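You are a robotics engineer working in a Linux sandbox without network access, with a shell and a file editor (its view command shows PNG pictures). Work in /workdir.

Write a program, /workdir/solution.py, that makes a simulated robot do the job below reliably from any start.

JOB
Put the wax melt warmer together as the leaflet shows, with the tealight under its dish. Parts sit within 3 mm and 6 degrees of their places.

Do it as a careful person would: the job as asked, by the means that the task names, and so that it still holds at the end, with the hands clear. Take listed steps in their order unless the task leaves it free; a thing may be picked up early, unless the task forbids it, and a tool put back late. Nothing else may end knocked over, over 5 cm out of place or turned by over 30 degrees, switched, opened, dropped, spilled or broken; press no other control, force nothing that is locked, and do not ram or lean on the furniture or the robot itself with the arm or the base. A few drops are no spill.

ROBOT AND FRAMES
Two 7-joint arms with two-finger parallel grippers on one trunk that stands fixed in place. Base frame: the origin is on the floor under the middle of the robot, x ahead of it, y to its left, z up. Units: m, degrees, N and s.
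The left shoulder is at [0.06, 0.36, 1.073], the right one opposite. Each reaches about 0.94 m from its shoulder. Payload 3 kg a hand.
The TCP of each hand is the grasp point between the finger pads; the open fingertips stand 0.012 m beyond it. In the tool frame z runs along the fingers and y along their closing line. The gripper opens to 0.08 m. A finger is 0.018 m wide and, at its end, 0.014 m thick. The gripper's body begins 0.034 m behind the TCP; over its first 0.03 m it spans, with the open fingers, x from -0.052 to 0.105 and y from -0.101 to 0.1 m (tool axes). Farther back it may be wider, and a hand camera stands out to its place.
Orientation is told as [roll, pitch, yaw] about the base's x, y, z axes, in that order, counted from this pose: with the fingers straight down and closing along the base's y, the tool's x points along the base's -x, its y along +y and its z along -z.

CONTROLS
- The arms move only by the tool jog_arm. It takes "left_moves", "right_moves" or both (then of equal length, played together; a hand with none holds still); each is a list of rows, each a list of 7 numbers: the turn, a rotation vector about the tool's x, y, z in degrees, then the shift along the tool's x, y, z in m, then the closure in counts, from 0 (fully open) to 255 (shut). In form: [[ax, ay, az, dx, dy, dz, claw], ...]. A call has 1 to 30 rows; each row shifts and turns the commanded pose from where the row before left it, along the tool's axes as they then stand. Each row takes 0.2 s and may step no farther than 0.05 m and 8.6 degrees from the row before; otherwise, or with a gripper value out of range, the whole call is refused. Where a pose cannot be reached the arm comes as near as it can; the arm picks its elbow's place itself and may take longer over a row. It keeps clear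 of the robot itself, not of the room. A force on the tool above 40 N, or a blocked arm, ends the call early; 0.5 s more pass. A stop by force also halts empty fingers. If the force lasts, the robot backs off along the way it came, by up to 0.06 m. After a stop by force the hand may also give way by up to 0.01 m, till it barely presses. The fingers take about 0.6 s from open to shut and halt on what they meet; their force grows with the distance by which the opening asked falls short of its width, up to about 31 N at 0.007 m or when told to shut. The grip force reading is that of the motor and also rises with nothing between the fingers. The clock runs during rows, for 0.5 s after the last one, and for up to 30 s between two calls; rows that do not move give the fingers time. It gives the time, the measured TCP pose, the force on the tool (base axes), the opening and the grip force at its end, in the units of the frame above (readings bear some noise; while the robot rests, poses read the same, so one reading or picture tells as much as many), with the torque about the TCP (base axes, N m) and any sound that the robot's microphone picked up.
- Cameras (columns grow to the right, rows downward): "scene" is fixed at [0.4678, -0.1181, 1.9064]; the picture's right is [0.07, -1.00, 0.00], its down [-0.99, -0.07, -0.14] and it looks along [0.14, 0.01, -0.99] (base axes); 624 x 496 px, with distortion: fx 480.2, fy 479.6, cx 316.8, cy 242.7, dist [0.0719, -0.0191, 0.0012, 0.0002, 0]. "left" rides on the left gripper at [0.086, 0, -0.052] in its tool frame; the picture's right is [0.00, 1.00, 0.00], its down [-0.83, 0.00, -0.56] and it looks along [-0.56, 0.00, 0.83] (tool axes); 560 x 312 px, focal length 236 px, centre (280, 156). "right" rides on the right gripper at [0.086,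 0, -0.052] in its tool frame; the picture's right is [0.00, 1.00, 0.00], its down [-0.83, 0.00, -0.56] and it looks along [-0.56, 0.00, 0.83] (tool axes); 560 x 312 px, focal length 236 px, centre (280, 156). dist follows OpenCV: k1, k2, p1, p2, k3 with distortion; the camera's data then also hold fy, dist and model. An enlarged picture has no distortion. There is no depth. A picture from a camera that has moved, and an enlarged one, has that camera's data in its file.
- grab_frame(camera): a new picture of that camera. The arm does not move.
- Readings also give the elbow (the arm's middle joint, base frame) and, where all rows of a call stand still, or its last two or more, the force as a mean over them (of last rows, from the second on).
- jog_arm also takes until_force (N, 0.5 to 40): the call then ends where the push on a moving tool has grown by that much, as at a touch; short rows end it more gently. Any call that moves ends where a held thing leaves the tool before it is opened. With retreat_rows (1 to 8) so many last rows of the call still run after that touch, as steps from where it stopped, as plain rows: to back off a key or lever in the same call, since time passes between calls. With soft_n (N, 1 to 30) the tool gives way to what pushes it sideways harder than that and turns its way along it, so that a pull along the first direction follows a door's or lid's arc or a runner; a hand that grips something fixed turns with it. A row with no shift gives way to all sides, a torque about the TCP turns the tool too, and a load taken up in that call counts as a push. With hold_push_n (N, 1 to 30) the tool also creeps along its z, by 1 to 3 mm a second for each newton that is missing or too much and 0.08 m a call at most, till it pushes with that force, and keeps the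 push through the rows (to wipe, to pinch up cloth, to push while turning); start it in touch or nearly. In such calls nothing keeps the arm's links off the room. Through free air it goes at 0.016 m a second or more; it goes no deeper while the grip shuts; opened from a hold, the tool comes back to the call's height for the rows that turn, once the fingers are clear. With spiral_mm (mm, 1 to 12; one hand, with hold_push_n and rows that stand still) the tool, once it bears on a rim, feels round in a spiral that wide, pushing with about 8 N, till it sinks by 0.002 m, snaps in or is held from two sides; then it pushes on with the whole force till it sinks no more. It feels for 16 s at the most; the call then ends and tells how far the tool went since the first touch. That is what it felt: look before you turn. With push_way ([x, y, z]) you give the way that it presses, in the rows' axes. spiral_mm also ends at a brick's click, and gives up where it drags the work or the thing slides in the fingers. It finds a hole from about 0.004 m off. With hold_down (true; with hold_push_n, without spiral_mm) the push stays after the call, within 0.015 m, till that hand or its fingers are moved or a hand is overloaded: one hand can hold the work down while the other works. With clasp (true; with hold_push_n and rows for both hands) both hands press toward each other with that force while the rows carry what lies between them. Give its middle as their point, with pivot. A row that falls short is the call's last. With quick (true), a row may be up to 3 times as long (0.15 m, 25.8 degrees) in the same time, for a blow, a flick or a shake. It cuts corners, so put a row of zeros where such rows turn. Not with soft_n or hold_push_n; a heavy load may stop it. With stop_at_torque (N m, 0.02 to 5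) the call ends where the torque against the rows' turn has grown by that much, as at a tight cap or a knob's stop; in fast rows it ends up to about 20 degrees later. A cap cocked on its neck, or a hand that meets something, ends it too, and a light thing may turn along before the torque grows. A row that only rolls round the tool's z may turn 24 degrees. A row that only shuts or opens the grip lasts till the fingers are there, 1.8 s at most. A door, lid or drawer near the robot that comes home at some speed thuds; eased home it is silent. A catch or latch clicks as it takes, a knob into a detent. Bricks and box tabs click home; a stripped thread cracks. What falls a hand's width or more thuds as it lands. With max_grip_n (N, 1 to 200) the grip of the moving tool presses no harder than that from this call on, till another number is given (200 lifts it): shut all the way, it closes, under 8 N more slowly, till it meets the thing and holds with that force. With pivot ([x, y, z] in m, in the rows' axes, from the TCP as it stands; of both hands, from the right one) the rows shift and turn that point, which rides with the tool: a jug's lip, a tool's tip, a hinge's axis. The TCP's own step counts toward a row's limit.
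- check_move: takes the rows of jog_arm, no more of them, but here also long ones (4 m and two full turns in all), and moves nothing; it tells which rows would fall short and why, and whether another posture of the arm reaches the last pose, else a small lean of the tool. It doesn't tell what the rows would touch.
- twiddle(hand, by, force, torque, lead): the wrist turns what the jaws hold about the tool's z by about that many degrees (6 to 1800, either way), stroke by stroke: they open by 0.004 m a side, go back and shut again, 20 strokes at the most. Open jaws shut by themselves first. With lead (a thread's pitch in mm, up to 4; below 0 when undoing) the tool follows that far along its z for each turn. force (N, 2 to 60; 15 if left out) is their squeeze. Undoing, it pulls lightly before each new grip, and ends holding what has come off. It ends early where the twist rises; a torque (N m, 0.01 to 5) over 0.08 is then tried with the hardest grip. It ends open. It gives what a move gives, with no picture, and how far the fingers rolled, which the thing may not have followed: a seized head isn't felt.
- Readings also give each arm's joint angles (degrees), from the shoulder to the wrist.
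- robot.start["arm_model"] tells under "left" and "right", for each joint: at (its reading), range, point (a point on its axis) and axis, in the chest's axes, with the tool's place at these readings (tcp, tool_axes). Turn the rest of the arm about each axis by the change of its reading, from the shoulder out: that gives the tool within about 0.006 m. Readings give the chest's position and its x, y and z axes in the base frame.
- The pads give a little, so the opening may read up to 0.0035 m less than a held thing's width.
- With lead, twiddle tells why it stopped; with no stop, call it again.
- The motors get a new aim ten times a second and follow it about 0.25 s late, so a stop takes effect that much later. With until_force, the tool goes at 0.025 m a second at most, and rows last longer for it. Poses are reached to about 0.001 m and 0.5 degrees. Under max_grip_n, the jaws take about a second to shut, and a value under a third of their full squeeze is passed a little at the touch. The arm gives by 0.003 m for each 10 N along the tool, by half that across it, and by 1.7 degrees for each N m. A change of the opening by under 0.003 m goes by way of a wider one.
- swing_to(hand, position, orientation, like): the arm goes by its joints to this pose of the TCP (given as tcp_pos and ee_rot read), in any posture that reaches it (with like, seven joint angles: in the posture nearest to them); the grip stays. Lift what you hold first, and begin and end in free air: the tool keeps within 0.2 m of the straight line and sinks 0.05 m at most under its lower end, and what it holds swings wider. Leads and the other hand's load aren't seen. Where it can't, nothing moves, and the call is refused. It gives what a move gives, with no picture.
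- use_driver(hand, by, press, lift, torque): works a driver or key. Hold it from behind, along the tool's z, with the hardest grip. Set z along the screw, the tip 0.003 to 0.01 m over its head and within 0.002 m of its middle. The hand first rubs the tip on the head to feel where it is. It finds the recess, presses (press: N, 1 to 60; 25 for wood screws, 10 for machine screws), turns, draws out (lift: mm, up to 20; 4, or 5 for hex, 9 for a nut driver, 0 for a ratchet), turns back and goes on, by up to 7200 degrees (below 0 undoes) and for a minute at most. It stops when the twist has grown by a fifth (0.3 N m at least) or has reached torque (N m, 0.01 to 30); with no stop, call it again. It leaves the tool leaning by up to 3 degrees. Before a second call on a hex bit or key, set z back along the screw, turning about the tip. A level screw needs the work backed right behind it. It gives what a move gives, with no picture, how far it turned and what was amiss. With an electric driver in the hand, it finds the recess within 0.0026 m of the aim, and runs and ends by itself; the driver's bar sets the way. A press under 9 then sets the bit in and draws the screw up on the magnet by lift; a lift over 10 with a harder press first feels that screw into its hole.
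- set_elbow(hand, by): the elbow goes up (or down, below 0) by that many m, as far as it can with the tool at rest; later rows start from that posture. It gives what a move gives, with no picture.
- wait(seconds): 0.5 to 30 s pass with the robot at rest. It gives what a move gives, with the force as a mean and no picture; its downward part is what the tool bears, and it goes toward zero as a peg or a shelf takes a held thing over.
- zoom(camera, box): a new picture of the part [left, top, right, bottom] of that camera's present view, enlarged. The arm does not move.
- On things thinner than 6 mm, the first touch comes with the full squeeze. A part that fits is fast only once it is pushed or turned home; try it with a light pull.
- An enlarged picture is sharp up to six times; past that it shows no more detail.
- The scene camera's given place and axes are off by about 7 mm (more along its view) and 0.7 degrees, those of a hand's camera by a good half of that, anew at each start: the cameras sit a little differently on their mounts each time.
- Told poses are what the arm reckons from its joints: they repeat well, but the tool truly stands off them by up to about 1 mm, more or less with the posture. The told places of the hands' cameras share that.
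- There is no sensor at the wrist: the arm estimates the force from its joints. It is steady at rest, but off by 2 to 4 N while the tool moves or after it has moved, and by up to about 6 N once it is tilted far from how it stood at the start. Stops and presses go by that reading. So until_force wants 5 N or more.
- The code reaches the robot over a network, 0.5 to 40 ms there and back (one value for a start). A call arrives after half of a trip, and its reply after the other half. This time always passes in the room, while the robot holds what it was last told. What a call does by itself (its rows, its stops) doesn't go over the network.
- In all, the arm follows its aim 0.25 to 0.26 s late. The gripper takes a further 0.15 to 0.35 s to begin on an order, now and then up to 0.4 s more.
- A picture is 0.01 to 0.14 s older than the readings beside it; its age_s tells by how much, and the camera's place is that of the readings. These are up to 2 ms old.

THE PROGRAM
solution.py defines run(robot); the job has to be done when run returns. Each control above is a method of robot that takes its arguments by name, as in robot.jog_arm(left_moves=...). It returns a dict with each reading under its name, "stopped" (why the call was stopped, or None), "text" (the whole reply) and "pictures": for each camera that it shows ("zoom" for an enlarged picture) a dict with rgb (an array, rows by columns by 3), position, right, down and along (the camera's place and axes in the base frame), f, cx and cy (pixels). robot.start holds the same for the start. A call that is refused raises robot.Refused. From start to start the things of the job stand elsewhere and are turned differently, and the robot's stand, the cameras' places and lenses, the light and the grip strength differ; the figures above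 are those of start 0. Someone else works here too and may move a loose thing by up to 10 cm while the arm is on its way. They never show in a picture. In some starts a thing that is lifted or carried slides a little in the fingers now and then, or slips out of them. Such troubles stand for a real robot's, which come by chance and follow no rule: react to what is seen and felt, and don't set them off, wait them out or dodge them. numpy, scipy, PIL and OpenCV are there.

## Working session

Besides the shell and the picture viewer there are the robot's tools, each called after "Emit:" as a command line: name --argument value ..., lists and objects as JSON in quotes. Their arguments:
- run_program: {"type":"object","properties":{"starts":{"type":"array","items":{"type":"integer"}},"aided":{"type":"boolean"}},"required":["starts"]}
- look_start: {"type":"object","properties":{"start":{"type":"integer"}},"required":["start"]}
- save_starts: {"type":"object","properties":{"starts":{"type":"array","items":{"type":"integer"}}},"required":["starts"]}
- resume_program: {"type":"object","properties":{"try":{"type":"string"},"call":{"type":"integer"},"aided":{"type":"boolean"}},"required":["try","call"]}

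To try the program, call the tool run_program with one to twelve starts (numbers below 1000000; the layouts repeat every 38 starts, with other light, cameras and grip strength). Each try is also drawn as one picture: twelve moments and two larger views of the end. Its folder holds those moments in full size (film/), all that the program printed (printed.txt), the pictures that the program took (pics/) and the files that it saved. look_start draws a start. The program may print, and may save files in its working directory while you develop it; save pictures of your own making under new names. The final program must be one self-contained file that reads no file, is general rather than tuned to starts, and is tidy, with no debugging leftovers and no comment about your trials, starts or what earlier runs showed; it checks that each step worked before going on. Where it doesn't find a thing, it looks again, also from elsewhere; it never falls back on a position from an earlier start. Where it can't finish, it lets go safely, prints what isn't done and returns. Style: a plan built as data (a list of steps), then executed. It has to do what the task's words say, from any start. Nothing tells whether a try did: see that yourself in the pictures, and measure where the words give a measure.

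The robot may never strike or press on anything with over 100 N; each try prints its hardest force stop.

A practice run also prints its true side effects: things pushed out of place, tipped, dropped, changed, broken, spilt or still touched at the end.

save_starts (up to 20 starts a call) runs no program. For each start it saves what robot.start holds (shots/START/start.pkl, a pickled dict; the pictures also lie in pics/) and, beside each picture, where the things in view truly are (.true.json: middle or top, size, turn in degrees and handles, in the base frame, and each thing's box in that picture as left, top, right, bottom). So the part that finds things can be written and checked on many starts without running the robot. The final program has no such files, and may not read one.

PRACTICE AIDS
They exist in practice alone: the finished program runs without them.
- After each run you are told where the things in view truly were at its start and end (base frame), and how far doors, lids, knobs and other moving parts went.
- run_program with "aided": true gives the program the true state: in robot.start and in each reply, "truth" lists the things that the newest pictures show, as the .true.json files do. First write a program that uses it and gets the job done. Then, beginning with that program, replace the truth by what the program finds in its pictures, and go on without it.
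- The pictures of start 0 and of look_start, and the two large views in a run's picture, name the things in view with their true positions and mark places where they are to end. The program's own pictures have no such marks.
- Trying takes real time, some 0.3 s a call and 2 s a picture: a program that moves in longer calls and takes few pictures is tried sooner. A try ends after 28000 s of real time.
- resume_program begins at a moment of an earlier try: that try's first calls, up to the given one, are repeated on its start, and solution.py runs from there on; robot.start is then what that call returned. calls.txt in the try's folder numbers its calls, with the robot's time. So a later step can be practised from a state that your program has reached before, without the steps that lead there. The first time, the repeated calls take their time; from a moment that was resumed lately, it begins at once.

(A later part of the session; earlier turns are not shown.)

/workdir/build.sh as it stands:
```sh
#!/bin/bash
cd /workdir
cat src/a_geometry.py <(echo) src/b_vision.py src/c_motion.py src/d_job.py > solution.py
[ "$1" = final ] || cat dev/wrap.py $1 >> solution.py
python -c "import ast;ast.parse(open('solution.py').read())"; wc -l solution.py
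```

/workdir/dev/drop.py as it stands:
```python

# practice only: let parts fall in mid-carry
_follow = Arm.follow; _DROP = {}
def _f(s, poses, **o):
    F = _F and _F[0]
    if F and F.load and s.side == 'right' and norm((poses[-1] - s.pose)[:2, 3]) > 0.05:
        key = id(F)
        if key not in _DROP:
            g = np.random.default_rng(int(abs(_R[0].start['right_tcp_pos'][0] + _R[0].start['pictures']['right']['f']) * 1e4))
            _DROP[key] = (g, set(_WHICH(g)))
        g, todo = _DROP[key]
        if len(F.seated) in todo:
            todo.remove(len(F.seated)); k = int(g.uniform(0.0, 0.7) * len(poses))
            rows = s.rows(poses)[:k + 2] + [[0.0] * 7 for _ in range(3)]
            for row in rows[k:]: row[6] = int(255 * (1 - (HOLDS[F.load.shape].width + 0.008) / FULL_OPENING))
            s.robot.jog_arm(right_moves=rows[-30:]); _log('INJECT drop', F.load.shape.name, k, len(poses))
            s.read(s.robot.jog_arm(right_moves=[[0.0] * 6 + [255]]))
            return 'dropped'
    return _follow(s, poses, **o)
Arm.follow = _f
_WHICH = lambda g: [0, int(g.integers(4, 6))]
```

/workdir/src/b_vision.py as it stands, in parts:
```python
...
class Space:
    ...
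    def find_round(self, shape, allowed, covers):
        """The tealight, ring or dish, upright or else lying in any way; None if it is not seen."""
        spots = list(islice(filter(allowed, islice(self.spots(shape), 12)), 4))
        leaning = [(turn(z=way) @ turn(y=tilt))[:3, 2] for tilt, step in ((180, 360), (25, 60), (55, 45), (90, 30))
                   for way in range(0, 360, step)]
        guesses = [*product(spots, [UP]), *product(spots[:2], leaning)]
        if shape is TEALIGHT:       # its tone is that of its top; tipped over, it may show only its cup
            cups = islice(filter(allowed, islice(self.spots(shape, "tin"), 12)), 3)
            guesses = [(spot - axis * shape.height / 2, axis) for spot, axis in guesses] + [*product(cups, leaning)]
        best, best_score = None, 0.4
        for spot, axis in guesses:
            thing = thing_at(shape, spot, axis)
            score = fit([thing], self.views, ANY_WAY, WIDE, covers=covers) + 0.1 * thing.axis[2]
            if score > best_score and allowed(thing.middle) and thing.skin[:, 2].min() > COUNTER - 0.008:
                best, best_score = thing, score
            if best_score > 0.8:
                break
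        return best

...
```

```bash
cd /workdir && sed -i 's/islice(self.spots(shape, "tin"), 12)), 3)/islice(self.spots(shape, "tin"), 12)), 5)/' src/b_vision.py && ./build.sh
```

```text
1639 solution.py
```

Emit:
run_program --starts '[180,181,182,183,184,185,186,187,188,189,190,191]' --aided true

```text
start 180: the program ran to its end; ended at 410 s after 268 calls; force stops 0; side effects: none; picture: runs/025_start180/film.png
truly, at the start (base frame, m): warmer base middle [0.703, -0.294, 0.921], turned 163.0 degrees; white tealight middle [0.913, -0.291, 0.921], turned -39.0 degrees; brass leg middle [0.656, -0.013, 0.964], turned -88.0 degrees; brass leg middle [0.658, -0.063, 0.964], turned -88.0 degrees; brass leg middle [0.66, -0.113, 0.964], turned -88.0 degrees; carrier ring middle [0.818, -0.047, 0.928], turned -120.0 degrees; melt dish middle [0.686, -0.465, 0.926], turned -143.0 degrees; leg rack middle [0.658, -0.063, 0.923], turned -88.0 degrees
truly, at the end (base frame, m): warmer base middle [0.703, -0.294, 0.921], turned 163.0 degrees; white tealight middle [0.703, -0.294, 0.937], turned -105.0 degrees; brass leg middle [0.669, -0.257, 0.966], turned -135.0 degrees; brass leg middle [0.751, -0.283, 0.966], turned -116.0 degrees; brass leg middle [0.688, -0.342, 0.966], turned -127.0 degrees; carrier ring middle [0.703, -0.294, 1.006], turned 163.0 degrees; melt dish middle [0.703, -0.294, 1.01], turned -121.0 degrees; leg rack middle [0.658, -0.063, 0.923], turned -88.0 degrees
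ok

start 181: the program ran to its end; ended at 465 s after 300 calls; force stops 0; side effects: none; picture: runs/025_start181/film.png
truly, at the start (base frame, m): warmer base middle [0.665, -0.254, 0.921], turned -177.0 degrees; white tealight middle [0.554, -0.378, 0.921], turned 138.0 degrees; brass leg middle [0.582, -0.02, 0.964], turned -96.0 degrees; brass leg middle [0.577, -0.069, 0.964], turned -96.0 degrees; brass leg middle [0.571, -0.119, 0.964], turned -96.0 degrees; carrier ring middle [0.717, -0.043, 0.928], turned -88.0 degrees; melt dish middle [0.792, -0.403, 0.926], turned -57.0 degrees; leg rack middle [0.577, -0.069, 0.923], turned -96.0 degrees; ring rest middle [0.717, -0.043, 0.917], turned -88.0 degrees
truly, at the end (base frame, m): warmer base middle [0.665, -0.254, 0.921], turned -177.0 degrees; white tealight middle [0.665, -0.254, 0.937], turned 127.0 degrees; brass leg middle [0.62, -0.231, 0.966], turned -123.0 degrees; brass leg middle [0.707, -0.227, 0.966], turned -123.0 degrees; brass leg middle [0.667, -0.304, 0.966], turned -141.0 degrees; carrier ring middle [0.665, -0.254, 1.006], turned -57.0 degrees; melt dish middle [0.664, -0.254, 1.01], turned -49.0 degrees; leg rack middle [0.577, -0.069, 0.923], turned -96.0 degrees
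Setback: stopped in row 2 (right hand): the held thing left the tool;  | carrier ring has slipped out of the fingers

start 182: the program ran to its end; ended at 412 s after 274 calls; force stops 0; side effects: none; picture: runs/025_start182/film.png
truly, at the start (base frame, m): warmer base middle [0.719, -0.28, 0.921], turned -86.0 degrees; white tealight middle [0.608, -0.399, 0.921], turned 115.0 degrees; brass leg middle [0.582, -0.043, 0.964], turned -92.0 degrees; brass leg middle [0.58, -0.093, 0.964], turned -92.0 degrees; brass leg middle [0.578, -0.143, 0.964], turned -92.0 degrees; carrier ring middle [0.702, -0.054, 0.928], turned -98.0 degrees; melt dish middle [0.721, -0.432, 0.926], turned 51.0 degrees; leg rack middle [0.58, -0.093, 0.923], turned -92.0 degrees; ring rest middle [0.702, -0.054, 0.917], turned -98.0 degrees
truly, at the end (base frame, m): warmer base middle [0.719, -0.28, 0.921], turned -86.0 degrees; white tealight middle [0.718, -0.281, 0.937], turned 122.0 degrees; brass leg middle [0.691, -0.239, 0.966], turned -92.0 degrees; brass leg middle [0.769, -0.276, 0.966], turned -132.0 degrees; brass leg middle [0.697, -0.325, 0.966], turned -140.0 degrees; carrier ring middle [0.719, -0.28, 1.006], turned -85.0 degrees; melt dish middle [0.719, -0.281, 1.01], turned 71.0 degrees; leg rack middle [0.58, -0.093, 0.923], turned -92.0 degrees
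truly, parts that move: sink unit cupboard door turns from 0 (shut) to 94 (open) degrees: 0 at the start, 0 to 0 on the way, 0 at the end
ok

start 183: the program ran to its end; ended at 403 s after 263 calls; force stops 0; side effects: none; picture: runs/025_start183/film.png
truly, at the start (base frame, m): warmer base middle [0.711, -0.213, 0.921], turned 11.0 degrees; white tealight middle [0.581, -0.255, 0.921], turned -63.0 degrees; brass leg middle [0.548, 0.02, 0.964], turned -86.0 degrees; brass leg middle [0.552, -0.03, 0.964], turned -86.0 degrees; brass leg middle [0.555, -0.08, 0.964], turned -86.0 degrees; carrier ring middle [0.665, -0.014, 0.928], turned -91.0 degrees; melt dish middle [0.71, -0.436, 0.926], turned 146.0 degrees; leg rack middle [0.552, -0.03, 0.923], turned -86.0 degrees; ring rest middle [0.665, -0.014, 0.917], turned -91.0 degrees
truly, at the end (base frame, m): warmer base middle [0.711, -0.213, 0.921], turned 11.0 degrees; white tealight middle [0.711, -0.212, 0.937], turned -68.0 degrees; brass leg middle [0.701, -0.164, 0.966], turned -106.0 degrees; brass leg middle [0.673, -0.245, 0.966], turned -125.0 degrees; brass leg middle [0.758, -0.229, 0.966], turned -125.0 degrees; carrier ring middle [0.711, -0.213, 1.006], turned -109.0 degrees; melt dish middle [0.711, -0.212, 1.01], turned 177.0 degrees; leg rack middle [0.552, -0.03, 0.923], turned -86.0 degrees
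truly, parts that move: sink unit cupboard door turns from 0 (shut) to 94 (open) degrees: 0 at the start, 0 to 0 on the way, 0 at the end
ok

start 184: the program ran to its end; ended at 406 s after 267 calls; force stops 0; side effects: none; picture: runs/025_start184/film.png
truly, at the start (base frame, m): warmer base middle [0.66, -0.265, 0.921], turned 105.0 degrees; white tealight middle [0.54, -0.215, 0.921], turned -161.0 degrees; brass leg middle [0.56, 0.008, 0.964], turned -87.0 degrees; brass leg middle [0.563, -0.041, 0.964], turned -87.0 degrees; brass leg middle [0.565, -0.091, 0.964], turned -87.0 degrees; carrier ring middle [0.708, -0.052, 0.928], turned -98.0 degrees; melt dish middle [0.622, -0.44, 0.926], turned -10.0 degrees; leg rack middle [0.563, -0.041, 0.923], turned -87.0 degrees; ring rest middle [0.708, -0.052, 0.917], turned -98.0 degrees
truly, at the end (base frame, m): warmer base middle [0.66, -0.265, 0.921], turned 105.0 degrees; white tealight middle [0.66, -0.265, 0.937], turned -167.0 degrees; brass leg middle [0.673, -0.216, 0.966], turned -142.0 degrees; brass leg middle [0.612, -0.278, 0.966], turned -119.0 degrees; brass leg middle [0.696, -0.3, 0.966], turned -136.0 degrees; carrier ring middle [0.661, -0.265, 1.006], turned -135.0 degrees; melt dish middle [0.661, -0.265, 1.01], turned 14.0 degrees; leg rack middle [0.562, -0.041, 0.923], turned -87.0 degrees
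truly, parts that move: sink unit cupboard door turns from 0 (shut) to 94 (open) degrees: 0 at the start, 0 to 0 on the way, 0 at the end
ok

start 185: the program ran to its end; ended at 396 s after 265 calls; force stops 0; side effects: none; picture: runs/025_start185/film.png
truly, at the start (base frame, m): warmer base middle [0.695, -0.253, 0.921], turned 177.0 degrees; white tealight middle [0.573, -0.413, 0.921], turned -176.0 degrees; brass leg middle [0.567, -0.106, 0.964], turned -89.0 degrees; brass leg middle [0.567, -0.156, 0.964], turned -89.0 degrees; brass leg middle [0.568, -0.206, 0.964], turned -89.0 degrees; carrier ring middle [0.746, -0.045, 0.928], turned -81.0 degrees; melt dish middle [0.675, -0.449, 0.926], turned 90.0 degrees; leg rack middle [0.567, -0.156, 0.923], turned -89.0 degrees; ring rest middle [0.746, -0.045, 0.917], turned -81.0 degrees
truly, at the end (base frame, m): warmer base middle [0.695, -0.253, 0.921], turned 177.0 degrees; white tealight middle [0.695, -0.253, 0.937], turned -173.0 degrees; brass leg middle [0.653, -0.226, 0.966], turned -126.0 degrees; brass leg middle [0.74, -0.23, 0.966], turned -120.0 degrees; brass leg middle [0.693, -0.303, 0.966], turned -125.0 degrees; carrier ring middle [0.695, -0.253, 1.006], turned -63.0 degrees; melt dish middle [0.696, -0.254, 1.01], turned 113.0 degrees; leg rack middle [0.567, -0.156, 0.923], turned -89.0 degrees
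ok

start 186: the program ran to its end; ended at 407 s after 272 calls; force stops 0; side effects: none; picture: runs/025_start186/film.png
truly, at the start (base frame, m): warmer base middle [0.756, -0.278, 0.921], turned -153.0 degrees; white tealight middle [0.624, -0.243, 0.921], turned 83.0 degrees; brass leg middle [0.59, -0.026, 0.964], turned -81.0 degrees; brass leg middle [0.599, -0.075, 0.964], turned -81.0 degrees; brass leg middle [0.607, -0.124, 0.964], turned -81.0 degrees; carrier ring middle [0.737, -0.008, 0.928], turned -80.0 degrees; melt dish middle [0.753, -0.48, 0.926], turned -116.0 degrees; leg rack middle [0.599, -0.075, 0.923], turned -81.0 degrees; ring rest middle [0.737, -0.008, 0.917], turned -80.0 degrees
truly, at the end (base frame, m): warmer base middle [0.756, -0.278, 0.921], turned -153.0 degrees; white tealight middle [0.755, -0.278, 0.937], turned 65.0 degrees; brass leg middle [0.706, -0.275, 0.966], turned -97.0 degrees; brass leg middle [0.783, -0.236, 0.966], turned -107.0 degrees; brass leg middle [0.779, -0.322, 0.966], turned -138.0 degrees; carrier ring middle [0.756, -0.278, 1.006], turned -153.0 degrees; melt dish middle [0.756, -0.278, 1.01], turned -96.0 degrees; leg rack middle [0.599, -0.075, 0.923], turned -81.0 degrees
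truly, parts that move: sink unit cupboard door turns from 0 (shut) to 94 (open) degrees: 0 at the start, 0 to 0 on the way, 0 at the end
ok

start 187: the program ran to its end; ended at 413 s after 271 calls; force stops 0; side effects: none; picture: runs/025_start187/film.png
truly, at the start (base frame, m): warmer base middle [0.582, -0.24, 0.921], turned 174.0 degrees; white tealight middle [0.707, -0.256, 0.921], turned 14.0 degrees; brass leg middle [0.573, 0.022, 0.964], turned -102.0 degrees; brass leg middle [0.562, -0.027, 0.964], turned -102.0 degrees; brass leg middle [0.552, -0.076, 0.964], turned -102.0 degrees; carrier ring middle [0.733, -0.015, 0.928], turned -72.0 degrees; melt dish middle [0.609, -0.442, 0.926], turned -125.0 degrees; leg rack middle [0.562, -0.027, 0.923], turned -102.0 degrees; ring rest middle [0.733, -0.015, 0.917], turned -72.0 degrees
truly, at the end (base frame, m): warmer base middle [0.582, -0.24, 0.921], turned 174.0 degrees; white tealight middle [0.582, -0.24, 0.937], turned 6.0 degrees; brass leg middle [0.542, -0.211, 0.966], turned -143.0 degrees; brass leg middle [0.628, -0.22, 0.966], turned -139.0 degrees; brass leg middle [0.577, -0.29, 0.966], turned -128.0 degrees; carrier ring middle [0.582, -0.24, 1.006], turned -66.0 degrees; melt dish middle [0.582, -0.24, 1.01], turned -101.0 degrees; leg rack middle [0.562, -0.027, 0.923], turned -102.0 degrees
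truly, parts that move: sink unit cupboard door turns from 0 (shut) to 94 (open) degrees: 0 at the start, 0 to 0 on the way, 0 at the end
ok

start 188: the program ran to its end; ended at 516 s after 326 calls; force stops 0; side effects: none; picture: runs/025_start188/film.png
truly, at the start (base frame, m): warmer base middle [0.675, -0.357, 0.921], turned 175.0 degrees; white tealight middle [0.64, -0.518, 0.921], turned 36.0 degrees; brass leg middle [0.58, -0.056, 0.964], turned -92.0 degrees; brass leg middle [0.578, -0.106, 0.964], turned -92.0 degrees; brass leg middle [0.577, -0.156, 0.964], turned -92.0 degrees; carrier ring middle [0.792, -0.039, 0.928], turned -81.0 degrees; melt dish middle [0.744, -0.192, 0.926], turned -80.0 degrees; leg rack middle [0.578, -0.106, 0.923], turned -92.0 degrees; ring rest middle [0.792, -0.039, 0.917], turned -81.0 degrees
truly, at the end (base frame, m): warmer base middle [0.675, -0.357, 0.921], turned 175.0 degrees; white tealight middle [0.675, -0.357, 0.937], turned 51.0 degrees; brass leg middle [0.633, -0.328, 0.966], turned -129.0 degrees; brass leg middle [0.72, -0.335, 0.966], turned -153.0 degrees; brass leg middle [0.671, -0.406, 0.966], turned -140.0 degrees; carrier ring middle [0.675, -0.357, 1.006], turned 176.0 degrees; melt dish middle [0.674, -0.356, 1.01], turned -86.0 degrees; leg rack middle [0.578, -0.106, 0.923], turned -92.0 degrees
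Setback: stopped in row 6 (right hand): the held thing left the tool;  | tealight has slipped out of the fingers

start 189: the program ran to its end; ended at 409 s after 273 calls; force stops 0; side effects: none; picture: runs/025_start189/film.png
truly, at the start (base frame, m): warmer base middle [0.681, -0.235, 0.921], turned 89.0 degrees; white tealight middle [0.532, -0.224, 0.921], turned -142.0 degrees; brass leg middle [0.579, -0.009, 0.964], turned -103.0 degrees; brass leg middle [0.567, -0.058, 0.964], turned -103.0 degrees; brass leg middle [0.556, -0.107, 0.964], turned -103.0 degrees; carrier ring middle [0.693, -0.046, 0.928], turned -91.0 degrees; melt dish middle [0.639, -0.423, 0.926], turned -160.0 degrees; leg rack middle [0.567, -0.058, 0.923], turned -103.0 degrees; ring rest middle [0.693, -0.046, 0.917], turned -91.0 degrees
truly, at the end (base frame, m): warmer base middle [0.681, -0.235, 0.921], turned 89.0 degrees; white tealight middle [0.681, -0.235, 0.937], turned -155.0 degrees; brass leg middle [0.706, -0.192, 0.966], turned -111.0 degrees; brass leg middle [0.631, -0.234, 0.966], turned -124.0 degrees; brass leg middle [0.705, -0.278, 0.966], turned -123.0 degrees; carrier ring middle [0.681, -0.234, 1.006], turned -150.0 degrees; melt dish middle [0.68, -0.235, 1.01], turned -155.0 degrees; leg rack middle [0.567, -0.058, 0.923], turned -103.0 degrees
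truly, parts that move: sink unit cupboard door turns from 0 (shut) to 94 (open) degrees: 0 at the start, 0 to 0 on the way, 0 at the end
ok

start 190: the program ran to its end; ended at 617 s after 384 calls; force stops 0; side effects: none; picture: runs/025_start190/film.png
truly, at the start (base frame, m): warmer base middle [0.644, -0.267, 0.921], turned 93.0 degrees; white tealight middle [0.76, -0.221, 0.921], turned 165.0 degrees; brass leg middle [0.534, -0.026, 0.964], turned -92.0 degrees; brass leg middle [0.532, -0.076, 0.964], turned -92.0 degrees; brass leg middle [0.531, -0.126, 0.964], turned -92.0 degrees; carrier ring middle [0.721, -0.018, 0.928], turned -87.0 degrees; melt dish middle [0.581, -0.438, 0.926], turned -38.0 degrees; leg rack middle [0.532, -0.076, 0.923], turned -92.0 degrees; ring rest middle [0.721, -0.018, 0.917], turned -87.0 degrees
truly, at the end (base frame, m): warmer base middle [0.644, -0.267, 0.921], turned 93.0 degrees; white tealight middle [0.645, -0.267, 0.937], turned 153.0 degrees; brass leg middle [0.667, -0.222, 0.966], turned -115.0 degrees; brass leg middle [0.594, -0.27, 0.966], turned -146.0 degrees; brass leg middle [0.672, -0.309, 0.966], turned -135.0 degrees; carrier ring middle [0.645, -0.267, 1.006], turned -147.0 degrees; melt dish middle [0.644, -0.268, 1.01], turned -14.0 degrees; leg rack middle [0.532, -0.076, 0.923], turned -92.0 degrees
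Setback: stopped in row 9 (right hand): the held thing left the tool;  | brass leg has slipped out of the fingers | Setback: stopp

start 191: the program ran to its end; ended at 407 s after 272 calls; force stops 0; side effects: none; picture: runs/025_start191/film.png
truly, at the start (base frame, m): warmer base middle [0.677, -0.272, 0.921], turned -95.0 degrees; white tealight middle [0.552, -0.319, 0.921], turned -167.0 degrees; brass leg middle [0.564, 0.005, 0.964], turned -108.0 degrees; brass leg middle [0.549, -0.043, 0.964], turned -108.0 degrees; brass leg middle [0.534, -0.091, 0.964], turned -108.0 degrees; carrier ring middle [0.767, -0.077, 0.928], turned -95.0 degrees; melt dish middle [0.657, -0.424, 0.926], turned -180.0 degrees; leg rack middle [0.549, -0.043, 0.923], turned -108.0 degrees; ring rest middle [0.767, -0.077, 0.917], turned -95.0 degrees
truly, at the end (base frame, m): warmer base middle [0.677, -0.272, 0.921], turned -95.0 degrees; white tealight middle [0.677, -0.272, 0.937], turned -169.0 degrees; brass leg middle [0.656, -0.226, 0.966], turned -120.0 degrees; brass leg middle [0.727, -0.276, 0.966], turned -127.0 degrees; brass leg middle [0.648, -0.313, 0.966], turned -133.0 degrees; carrier ring middle [0.677, -0.272, 1.006], turned -95.0 degrees; melt dish middle [0.677, -0.273, 1.01], turned -159.0 degrees; leg rack middle [0.549, -0.043, 0.923], turned -108.0 degrees
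ok
```

```bash
cd /workdir && python tmp/sum.py 025; cut -c1-230 runs/025_start190/log.txt | sed -n 1,200p | grep -n -E "PRINT|stopped|pick|choose|stopover|survey|put_in|SLID|measure_load" | cut -c1-220 | head -70
```

```text
025_start180 404.5 
025_start181 459.3 215 ring has slipped; 221 moved ring; 280 SLID dish 4
025_start182 406.0 
025_start183 396.9 
025_start184 400.9 127 SLID leg 25
025_start185 390.9 
025_start186 401.4 
025_start187 407.6 
025_start188 510.3 51 tealight has slipped; 263 SLID ring 8
025_start189 403.3 
025_start190 611.0 168 leg has slipped; 258 ring has slipped; 264 moved ring
025_start191 401.8 
3: 31   56.2 survey (10.5s) base@[ 644 -267  921] t0.0/0 e[ 0.2  0.4 -0.2] y0.3; dish@[ 580 -438  925] t0.9/0 e[-0.6  0.1 -0.5]; ring@[721 -17 927] t0.1/0 e[-0.1  1.  -1.4] y0.5; tealight@[ 760 -221  919] t2.8/0 e[ 0.   
5: 38   65.6 choose (1.0s) [ 760.3 -220.7  929.3] yaw9 tilt1 s0.631 -> [ 644.2 -266.6  944.8] yaw3 tilt0 s0.510 | 
7: 49   81.2 pick (0.2s) tealight@[ 760 -221  921] t0.8/0 e[ 0.3  0.4 -0. ] off[ 0.4  0.2 -0.3] open 0.0372 | t1.00
8: 52   84.3 measure_load (0.2s) tealight@[ 760 -220  962] t0.8/0 e[ 0.2 -0.3  2.6] slid [0. 0. 0.]  TRUE slid [-0.2  0.7  2.6  0. ] | t0.33 t0.87 t0.87
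9: 55   88.7 measure_load (0.1s) tealight@[ 644 -267  957] t0.1/0 e[-0.2 -0.1  1.3] slid [-0.   0.2  2.2]  TRUE slid [-0.5  0.6  3.5 -6.4] | t0.14 t0.86 t0.86
10: 59   94.2   stopped: stopped in row 9 (right hand): the force on the tool changed by as much as was asked; the  [0.6447, -0.2664, 0.9479] [-0.8, 1.1, 2.3]
12: 62   98.1 put_in (0.9s) base@[ 644 -267  921] t0.0/0 e[ 0.3  0.  -0.2] y0.4 | b0.83
15: 77  119.0 choose (0.3s) [ 530.8 -125.7  987.6] yaw47 tilt0 s0.454 -> [ 671.5 -308.4  989.6] yaw3 tilt0 s0.540 | 
17: 88  140.6 pick (0.2s) leg@[ 531 -126  964] t0.1/0 e[-0.1  0.2 -0.4] off[-0.6 -0.4  0.2] open 0.0093 | l0.97
18: 91  144.2 measure_load (0.4s) leg@[ 531 -126 1027] t0.1/0 e[-0.3 -0.8 -0.2] slid [0. 0. 0.]  TRUE slid [-0.9  0.5  0.2  1. ] | l0.98 l0.98 l0.98 l0.98 l0.93 l0.91 l0.83 l0.41 l0.70 l0.40 l0.38 l0.33 l0.33
19: 94  150.8 measure_load (0.4s) leg@[ 672 -307 1019] t0.2/0 e[-0.7  0.1  0.1] slid [-0.   0.5 -0. ]  TRUE slid [-0.8  0.6  0.5  1.2] | l1.00 l1.00 l1.00 l1.00 l0.96 l0.94 l0.79 l0.43 l0.73 l0.38 l0.42 l0.46 l0.45
20: 98  158.5   stopped: stopped in row 14 (right hand): the force on the tool changed by as much as was asked; the [0.6711, -0.3086, 0.99] [0.9, -1.0, 0.7]
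22:101  162.4 put_in (1.3s) base@[ 644 -266  921] t0.0/0 e[-0.   0.6 -0.4] y0.3 | b0.91
25:116  184.2 choose (0.3s) [532.2 -75.6 987.4] yaw58 tilt0 s0.479 -> [ 594.1 -269.5  989.8] yaw3 tilt0 s0.470 | 
27:127  200.0 pick (0.2s) leg@[532 -75 963] t0.2/0 e[ 0.3  0.6 -0.6] off[ 0.2  0.1 -0.2] open 0.0093 | l1.00
28:130  203.5 measure_load (0.4s) leg@[ 532  -76 1027] t0.2/0 e[-0.8  0.4 -0.7] slid [0. 0. 0.]  TRUE slid [-0.8 -0.8 -0.1  0. ] | l0.92 l0.92 l0.90 l0.94 l0.87 l0.87 l0.76 l0.38 l0.71 l0.36 l0.40 l0.31 l0.44
29:133  209.4 measure_load (0.4s) leg@[ 593 -270 1018] t0.2/0 e[ 0.2 -0.1 -0. ] slid [ 0.  -0.2 -0. ]  TRUE slid [-0.4  0.   0.6 -0. ] | l0.98 l0.98 l0.98 l0.98 l0.98 l0.96 l0.75 l0.55 l0.71 l0.40 l0.73 l0.46 l0.44
30:137  217.2   stopped: stopped in row 14 (right hand): the force on the tool changed by as much as was asked; the [0.5949, -0.2692, 0.9893] [0.0, 0.1, 0.5]
32:140  221.4 put_in (1.4s) base@[ 644 -267  921] t0.0/0 e[ 0.1  0.4 -0.2] y0.2 | b0.92
35:155  244.1 choose (0.4s) [533.6 -25.8 987.6] yaw30 tilt0 s0.507 -> [ 666.7 -221.9  989.7] yaw33 tilt0 s0.548 | 
37:166  258.9 pick (0.2s) leg@[533 -26 964] t0.0/0 e[-0.6  0.4 -0.4] off[ 0.2  0.  -0.1] open 0.0093 | l0.92
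38:167  261.6   stopped: stopped in row 9 (right hand): the held thing left the tool; the commanded pose is now the [0.5337, -0.0262, 1.0517] [0.8, -1.0, 0.2]
39:167  261.6 put_in (0.1s) base@[ 644 -266  921] t0.0/0 e[ 0.   0.5 -0.3] y0.0 | 
40:167  261.6 PRINT Setback: stopped in row 9 (right hand): the held thing left the tool; the commanded pose is now the measured one
42:168  262.6 PRINT Setback: the brass leg has slipped out of the fingers
44:204  325.9 survey (9.8s) base@[ 644 -267  921] t0.0/0 e[ 0.2  0.4 -0.2] y0.2; leg@[ 594 -269  966] t0.0/0 e[ 0.1  0.6 -0.3]; leg@[ 671 -309  966] t0.0/0 e[-0.6  0.4 -0.3]; tealight@[ 644 -266  937] t0.1/0 e[-0.7  0.8 
46:211  336.1 choose (0.2s) [533.7 -25.1 987.6] yaw34 tilt0 s0.507 -> [ 666.7 -221.9  989.8] yaw33 tilt0 s0.548 | 
48:220  348.9 pick (0.2s) leg@[534 -25 964] t0.1/0 e[ 0.   0.1 -0.4] off[ 0.2 -0.5 -0.7] open 0.0093 | l0.92
49:223  352.4 measure_load (0.4s) leg@[ 534  -25 1028] t0.1/0 e[-0.3  0.5 -0.4] slid [0. 0. 0.]  TRUE slid [-0.  -0.5 -0.   0. ] | l1.00 l1.00 l1.00 l1.00 l0.98 l0.93 l0.78 l0.46 l0.73 l0.36 l0.39 l0.36 l0.41
50:226  358.9 measure_load (0.4s) leg@[ 668 -222 1018] t0.4/0 e[ 0.5  0.5 -0.7] slid [ 0.1 -0.1  0. ]  TRUE slid [ 0.7 -0.1 -0.3  0.5] | l1.00 l1.00 l1.00 l1.00 l0.98 l0.93 l0.81 l0.47 l0.71 l0.36 l0.70 l0.44 l0.44
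51:230  366.7   stopped: stopped in row 14 (right hand): the force on the tool changed by as much as was asked; the [0.667, -0.2222, 0.9891] [-1.3, -0.5, -0.9]
53:233  370.4 put_in (1.4s) base@[ 644 -267  921] t0.0/0 e[ 0.2  0.3 -0.2] y0.3 | b0.96
56:248  391.4 choose (0.2s) [674.3 -13.6 932.5] yaw85 tilt0 s0.619 -> [ 624.2 -224.  1010.6] yaw25 tilt0 s0.513 | 
58:256  402.2 pick (0.2s) ring@[721 -18 928] t0.5/0 e[ 0.5  0.4 -0.3] y0.3 off[-1.   0.4 -0.1] open 0.0291 | r0.86
59:257  406.3   stopped: stopped in row 11 (right hand): the held thing left the tool; the commanded pose is now th [0.6734, -0.0135, 1.0144] [-0.3, 0.8, 0.2]
60:257  406.3 put_in (1.4s) base@[ 644 -266  921] t0.0/0 e[-0.2  0.6 -0.4] y0.2 | 
61:257  406.3 PRINT Setback: stopped in row 11 (right hand): the held thing left the tool; the commanded pose is now the measured one
63:258  407.3 PRINT Setback: the carrier ring has slipped out of the fingers
66:297  486.4 survey (21.6s) base@[ 644 -267  920] t0.0/0 e[-0.1  0.5 -0.7] y0.2; leg@[ 671 -309  965] t0.0/0 e[-0.6  0.4 -0.6]; leg@[ 594 -269  965] t0.2/0 e[ 0.1  0.6 -0.6]; leg@[ 667 -222  965] t0.2/0 e[-0.2  0.1 -0.7
68:304  497.1 choose (0.5s) [785.5 -54.5 940.4] yaw44 tilt8 s0.675 -> [ 626.1 -309.8 1014.1] yaw-24 tilt0 s0.503 | 
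70:315  511.2 pick (0.2s) ring@[753 -22 927] t8.1/8 e[-0.8  0.1  0.3] y0.6 off[-0.6  0.6  0.8] open 0.0288 | r0.85
71:318  516.9 measure_load (0.8s) ring@[ 754  -22 1039] t8.3/8 e[-0.1 -0.6  0. ] y0.6 slid [0. 0. 0.]  TRUE slid [-0.1  0.9 -0.3  0. ] | r1.00 r0.39 r1.00 r1.00 r0.31 r0.18 r0.10 r0.11 r0.09 r0.07 r0.05 r0.06 r0.09 r0.08
72:321  524.8 measure_load (0.6s) ring@[ 644 -266 1039] t0.5/0 e[-0.3  0.7 -0.3] y-0.6 slid [-0.7  0.3 -0. ]  TRUE slid [-0.8  0.4 -0.6  0.2] | r0.95 r0.43 r0.51 r0.95 r0.23 r0.17 r0.11 r0.11 r0.08 r0.05 r0.11 r0.17 r0.1
73:325  531.9   stopped: stopped in row 13 (right hand): the force on the tool changed by as much as was asked; the [0.6265, -0.3091, 1.0156] [0.7, -0.5, -0.9]
75:328  534.0 measure_load (0.8s) ring@[ 644 -266 1006] t0.1/0 e[ 0.1 -0.1 -0. ] y-0.0 slid [-0. -0.  0.]  TRUE slid [-0.2  1.  -0.4 -0.4] | r0.87 r0.32 r0.44 r0.87 r0.25 r0.15 r0.10 r0.17 r0.09 r0.08 r0.09 r0.10 r0.10 r
76:330  537.7 put_in (3.8s) base@[ 644 -266  920] t0.0/0 e[-0.2  0.7 -0.7] y0.2 | b0.75
79:348  561.1 choose (0.3s) [ 568.3 -473.6  943.2] yaw-20 tilt1 s0.443 -> [ 646.1 -305.  1027.1] yaw3 tilt0 s0.526 | 
81:359  574.5 pick (0.1s) dish@[ 581 -437  926] t0.8/0 e[ 0.4  0.5 -0.5] off[-0.1  0.1 -0.2] open 0.0047 | d0.93
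82:362  580.1 measure_load (0.5s) dish@[ 581 -437 1053] t1.2/1 e[ 0.2  0.2 -0.8] slid [0. 0. 0.]  TRUE slid [-0.   0.3 -0.3  0. ] | d0.89 d0.42 d0.64 d0.72 d0.47 d0.36 d0.29 d0.00 d0.00 d0.00 d0.00 d0.02 d0.02 d0.00
83:365  585.5 measure_load (0.6s) dish@[ 644 -266 1048] t0.4/1 e[ 0.4  0.5 -0.9] slid [-0.5  0.4  0.1]  TRUE slid [-0.2  0.5 -0.4 -0.1] | d0.87 d0.41 d0.69 d0.78 d0.46 d0.46 d0.19 d0.00 d0.00 d0.00 d0.00 d0.00 d0.00 d0.0
84:368  592.5   stopped: stopped in row 17 (right hand): the force on the tool changed by as much as was asked; the [0.6465, -0.3057, 1.0272] [0.4, -0.9, 0.7]
86:371  596.2 put_in (2.1s) base@[ 644 -267  920] t0.0/0 e[-0.2  0.4 -0.6] y0.4 | b0.85
```

View /workdir/runs/025_start188/film.png

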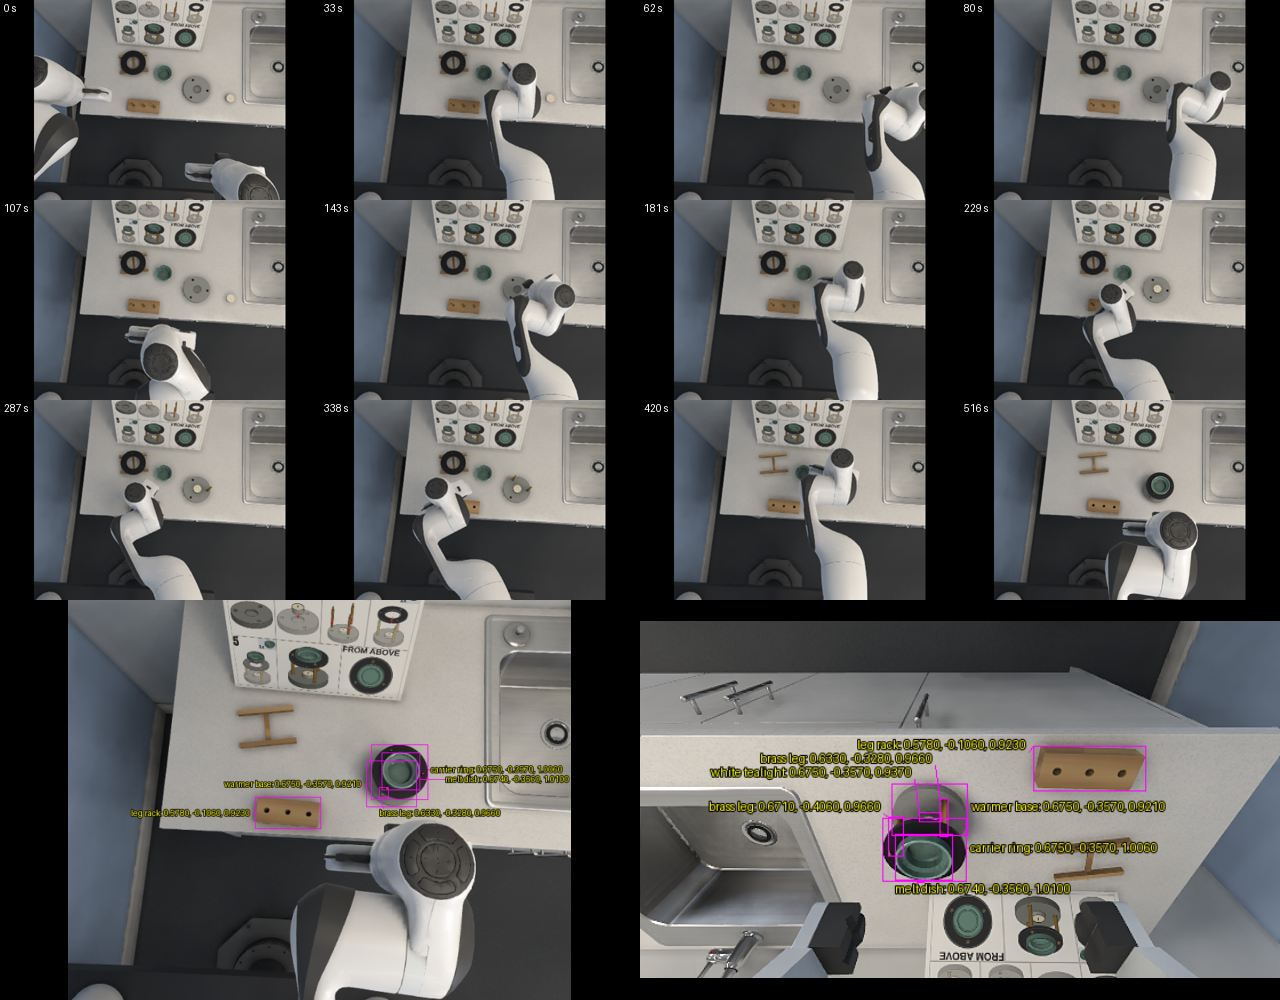

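```bash
cd /workdir && ./build.sh dev/drop.py
```

```text
1660 solution.py
```

Emit:
run_program --starts '[131,135,136,192,193,194]' --aided true

```text
start 131: the program ran to its end; ended at 1099 s after 617 calls; force stops 0; side effects: none; picture: runs/026_start131/film.png
truly, at the start (base frame, m): warmer base middle [0.783, -0.225, 0.921], turned 96.0 degrees; white tealight middle [0.671, -0.304, 0.921], turned -106.0 degrees; brass leg middle [0.675, 0.029, 0.964], turned -87.0 degrees; brass leg middle [0.678, -0.021, 0.964], turned -87.0 degrees; brass leg middle [0.68, -0.071, 0.964], turned -87.0 degrees; carrier ring middle [0.855, -0.054, 0.928], turned -100.0 degrees; melt dish middle [0.84, -0.462, 0.926], turned -19.0 degrees; leg rack middle [0.678, -0.021, 0.923], turned -87.0 degrees; ring rest middle [0.855, -0.054, 0.917], turned -100.0 degrees
truly, at the end (base frame, m): warmer base middle [0.707, -0.182, 0.921], turned 87.0 degrees; white tealight middle [0.707, -0.182, 0.937], turned -101.0 degrees; brass leg middle [0.734, -0.141, 0.966], turned -90.0 degrees; brass leg middle [0.657, -0.18, 0.966], turned -122.0 degrees; brass leg middle [0.73, -0.227, 0.966], turned -122.0 degrees; carrier ring middle [0.707, -0.182, 1.006], turned -153.0 degrees; melt dish middle [0.777, -0.367, 0.926], turned 6.0 degrees
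truly, parts that move: sink unit cupboard door turns from 0 (shut) to 94 (open) degrees: 0 at the start, 0 to 0 on the way, 0 at the end
Setback: dropped | tealight has slipped out of the fingers | Setback: dropped | melt dish has slipped out of the fingers | hand ca

start 135: the program ran to its end; ended at 489 s after 278 calls; force stops 0; side effects: none; picture: runs/026_start135/film.png
truly, at the start (base frame, m): warmer base middle [0.698, -0.24, 0.921], turned -14.0 degrees; white tealight middle [0.769, -0.506, 0.921], turned -125.0 degrees; brass leg middle [0.659, -0.014, 0.964], turned -99.0 degrees; brass leg middle [0.651, -0.064, 0.964], turned -99.0 degrees; brass leg middle [0.643, -0.113, 0.964], turned -99.0 degrees; carrier ring middle [0.794, -0.013, 0.928], turned -105.0 degrees; melt dish middle [0.802, -0.391, 0.926], turned 176.0 degrees; leg rack middle [0.651, -0.064, 0.923], turned -99.0 degrees; ring rest middle [0.794, -0.013, 0.917], turned -105.0 degrees
truly, at the end (base frame, m): warmer base middle [0.698, -0.24, 0.921], turned -14.0 degrees; white tealight middle [0.696, -0.375, 0.929], turned -90.0 degrees; brass leg middle [0.659, -0.014, 0.964], turned -99.0 degrees; brass leg middle [0.651, -0.064, 0.964], turned -99.0 degrees; brass leg middle [0.643, -0.113, 0.964], turned -99.0 degrees; carrier ring middle [0.794, -0.013, 0.928], turned -105.0 degrees; melt dish middle [0.802, -0.391, 0.926], turned 176.0 degrees; leg rack middle [0.651, -0.064, 0.923], turned -99.0 degrees
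Setback: dropped | tealight has slipped out of the fingers | Not done: put the tealight into the base's recess | Not done: stand t

start 136: the program ran to its end; ended at 675 s after 422 calls; force stops 0; side effects: none; picture: runs/026_start136/film.png
truly, at the start (base frame, m): warmer base middle [0.711, -0.256, 0.921], turned 173.0 degrees; white tealight middle [0.846, -0.221, 0.921], turned -80.0 degrees; brass leg middle [0.682, -0.023, 0.964], turned -90.0 degrees; brass leg middle [0.682, -0.073, 0.964], turned -90.0 degrees; brass leg middle [0.682, -0.123, 0.964], turned -90.0 degrees; carrier ring middle [0.809, -0.018, 0.928], turned -94.0 degrees; melt dish middle [0.708, -0.471, 0.926], turned 136.0 degrees; leg rack middle [0.682, -0.073, 0.923], turned -90.0 degrees; ring rest middle [0.809, -0.018, 0.917], turned -94.0 degrees
truly, at the end (base frame, m): warmer base middle [0.711, -0.256, 0.921], turned 173.0 degrees; white tealight middle [0.711, -0.256, 0.937], turned -177.0 degrees; brass leg middle [0.671, -0.226, 0.966], turned -132.0 degrees; brass leg middle [0.757, -0.237, 0.966], turned -134.0 degrees; brass leg middle [0.705, -0.306, 0.966], turned -130.0 degrees; carrier ring middle [0.712, -0.256, 1.006], turned 173.0 degrees; melt dish middle [0.711, -0.256, 1.01], turned -138.0 degrees
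Setback: dropped | tealight has slipped out of the fingers | Setback: dropped | melt dish has slipped out of the fingers

start 192: the program ran to its end; ended at 858 s after 505 calls; force stops 0; side effects: none; picture: runs/026_start192/film.png
truly, at the start (base frame, m): warmer base middle [0.68, -0.277, 0.921], turned -82.0 degrees; white tealight middle [0.75, -0.398, 0.921], turned -58.0 degrees; brass leg middle [0.542, 0.025, 0.964], turned -88.0 degrees; brass leg middle [0.544, -0.025, 0.964], turned -88.0 degrees; brass leg middle [0.545, -0.075, 0.964], turned -88.0 degrees; carrier ring middle [0.745, -0.08, 0.928], turned -86.0 degrees; melt dish middle [0.6, -0.433, 0.926], turned 53.0 degrees; leg rack middle [0.544, -0.025, 0.923], turned -88.0 degrees; ring rest middle [0.745, -0.08, 0.917], turned -86.0 degrees
truly, at the end (base frame, m): warmer base middle [0.68, -0.277, 0.921], turned -82.0 degrees; white tealight middle [0.68, -0.277, 0.937], turned 17.0 degrees; brass leg middle [0.649, -0.238, 0.966], turned -97.0 degrees; brass leg middle [0.729, -0.27, 0.966], turned -129.0 degrees; brass leg middle [0.661, -0.323, 0.966], turned -136.0 degrees; carrier ring middle [0.68, -0.277, 1.006], turned -82.0 degrees; melt dish middle [0.681, -0.277, 1.01], turned 105.0 degrees; leg rack middle [0.544, -0.025, 0.923], turned -88.0 degrees
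Setback: dropped | tealight has slipped out of the fingers | Setback: stopped in row 9 (right hand): the held thing left the tool;

start 193: the program ran to its end; ended at 692 s after 449 calls; force stops 0; side effects: none; picture: runs/026_start193/film.png
truly, at the start (base frame, m): warmer base middle [0.715, -0.283, 0.921], turned 99.0 degrees; white tealight middle [0.546, -0.385, 0.921], turned 50.0 degrees; brass leg middle [0.575, 0.034, 0.964], turned -97.0 degrees; brass leg middle [0.569, -0.015, 0.964], turned -97.0 degrees; brass leg middle [0.563, -0.065, 0.964], turned -97.0 degrees; carrier ring middle [0.723, -0.052, 0.928], turned -87.0 degrees; melt dish middle [0.573, -0.192, 0.926], turned 103.0 degrees; leg rack middle [0.569, -0.015, 0.923], turned -97.0 degrees; ring rest middle [0.723, -0.052, 0.917], turned -87.0 degrees
truly, at the end (base frame, m): warmer base middle [0.715, -0.283, 0.921], turned 99.0 degrees; white tealight middle [0.715, -0.282, 0.937], turned 58.0 degrees; brass leg middle [0.734, -0.236, 0.966], turned -96.0 degrees; brass leg middle [0.666, -0.29, 0.966], turned -126.0 degrees; brass leg middle [0.747, -0.322, 0.966], turned -128.0 degrees; carrier ring middle [0.715, -0.283, 1.006], turned -141.0 degrees; melt dish middle [0.715, -0.282, 1.01], turned 101.0 degrees; leg rack middle [0.569, -0.015, 0.923], turned -97.0 degrees
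truly, parts that move: sink unit cupboard door turns from 0 (shut) to 94 (open) degrees: 0 at the start, 0 to 0 on the way, 0 at the end
Setback: dropped | tealight has slipped out of the fingers | Setback: stopped in row 10 (right hand): the held thing left the tool

start 194: the program ran to its end; ended at 731 s after 447 calls; force stops 0; side effects: none; picture: runs/026_start194/film.png
truly, at the start (base frame, m): warmer base middle [0.807, -0.277, 0.921], turned 35.0 degrees; white tealight middle [0.73, -0.428, 0.921], turned 150.0 degrees; brass leg middle [0.662, -0.012, 0.964], turned -86.0 degrees; brass leg middle [0.666, -0.061, 0.964], turned -86.0 degrees; brass leg middle [0.669, -0.111, 0.964], turned -86.0 degrees; carrier ring middle [0.795, -0.001, 0.928], turned -104.0 degrees; melt dish middle [0.644, -0.305, 0.926], turned -78.0 degrees; leg rack middle [0.666, -0.061, 0.923], turned -86.0 degrees; ring rest middle [0.795, -0.001, 0.917], turned -104.0 degrees
truly, at the end (base frame, m): warmer base middle [0.807, -0.277, 0.921], turned 35.0 degrees; white tealight middle [0.807, -0.278, 0.937], turned 139.0 degrees; brass leg middle [0.778, -0.236, 0.966], turned -88.0 degrees; brass leg middle [0.856, -0.272, 0.966], turned -129.0 degrees; brass leg middle [0.786, -0.322, 0.966], turned -140.0 degrees; carrier ring middle [0.807, -0.277, 1.006], turned -85.0 degrees; melt dish middle [0.807, -0.277, 1.01], turned -94.0 degrees; leg rack middle [0.666, -0.061, 0.923], turned -86.0 degrees
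tealight is no longer where it was | Setback: dropped | tealight has slipped out of the fingers | Setback: dropped | carrier ring
```

```bash
cd /workdir && ./build.sh; python tmp/sum.py 026
```

```text
1639 solution.py
026_start131 1099.1 52 tealight has slipped; 58 moved base; 58 moved tealight; 310 dish has slipped; 318 moved dish; 357 hand cannot get at dish; 400 hand cannot get at dish; 443 hand cannot get at dish; 486 hand cannot get at dish; 529 hand cannot get at dish; 572 hand cannot get at dish; 615 hand cannot get at dish; 617 done: set dish into ring
026_start135 489.1 52 tealight has slipped; 58 moved tealight; 121 moved tealight; 146 moved tealight; 171 moved tealight; 199 moved tealight; 224 moved tealight; 251 moved tealight; 278 done: put tealight into base's recess
026_start136 669.4 52 tealight has slipped; 58 moved tealight; 120 moved tealight; 341 dish has slipped; 347 moved dish
026_start192 852.0 55 tealight has slipped; 61 moved tealight; 186 leg has slipped; 318 ring has slipped; 324 moved ring; 424 dish has slipped; 430 moved dish; 482 SLID dish 17
026_start193 686.8 52 tealight has slipped; 58 moved tealight; 147 leg has slipped; 365 dish has slipped; 371 moved dish
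026_start194 724.9 43 moved tealight; 43 tealight is no longer where it was; 104 tealight has slipped; 110 moved tealight; 318 ring has slipped; 324 moved ring
```

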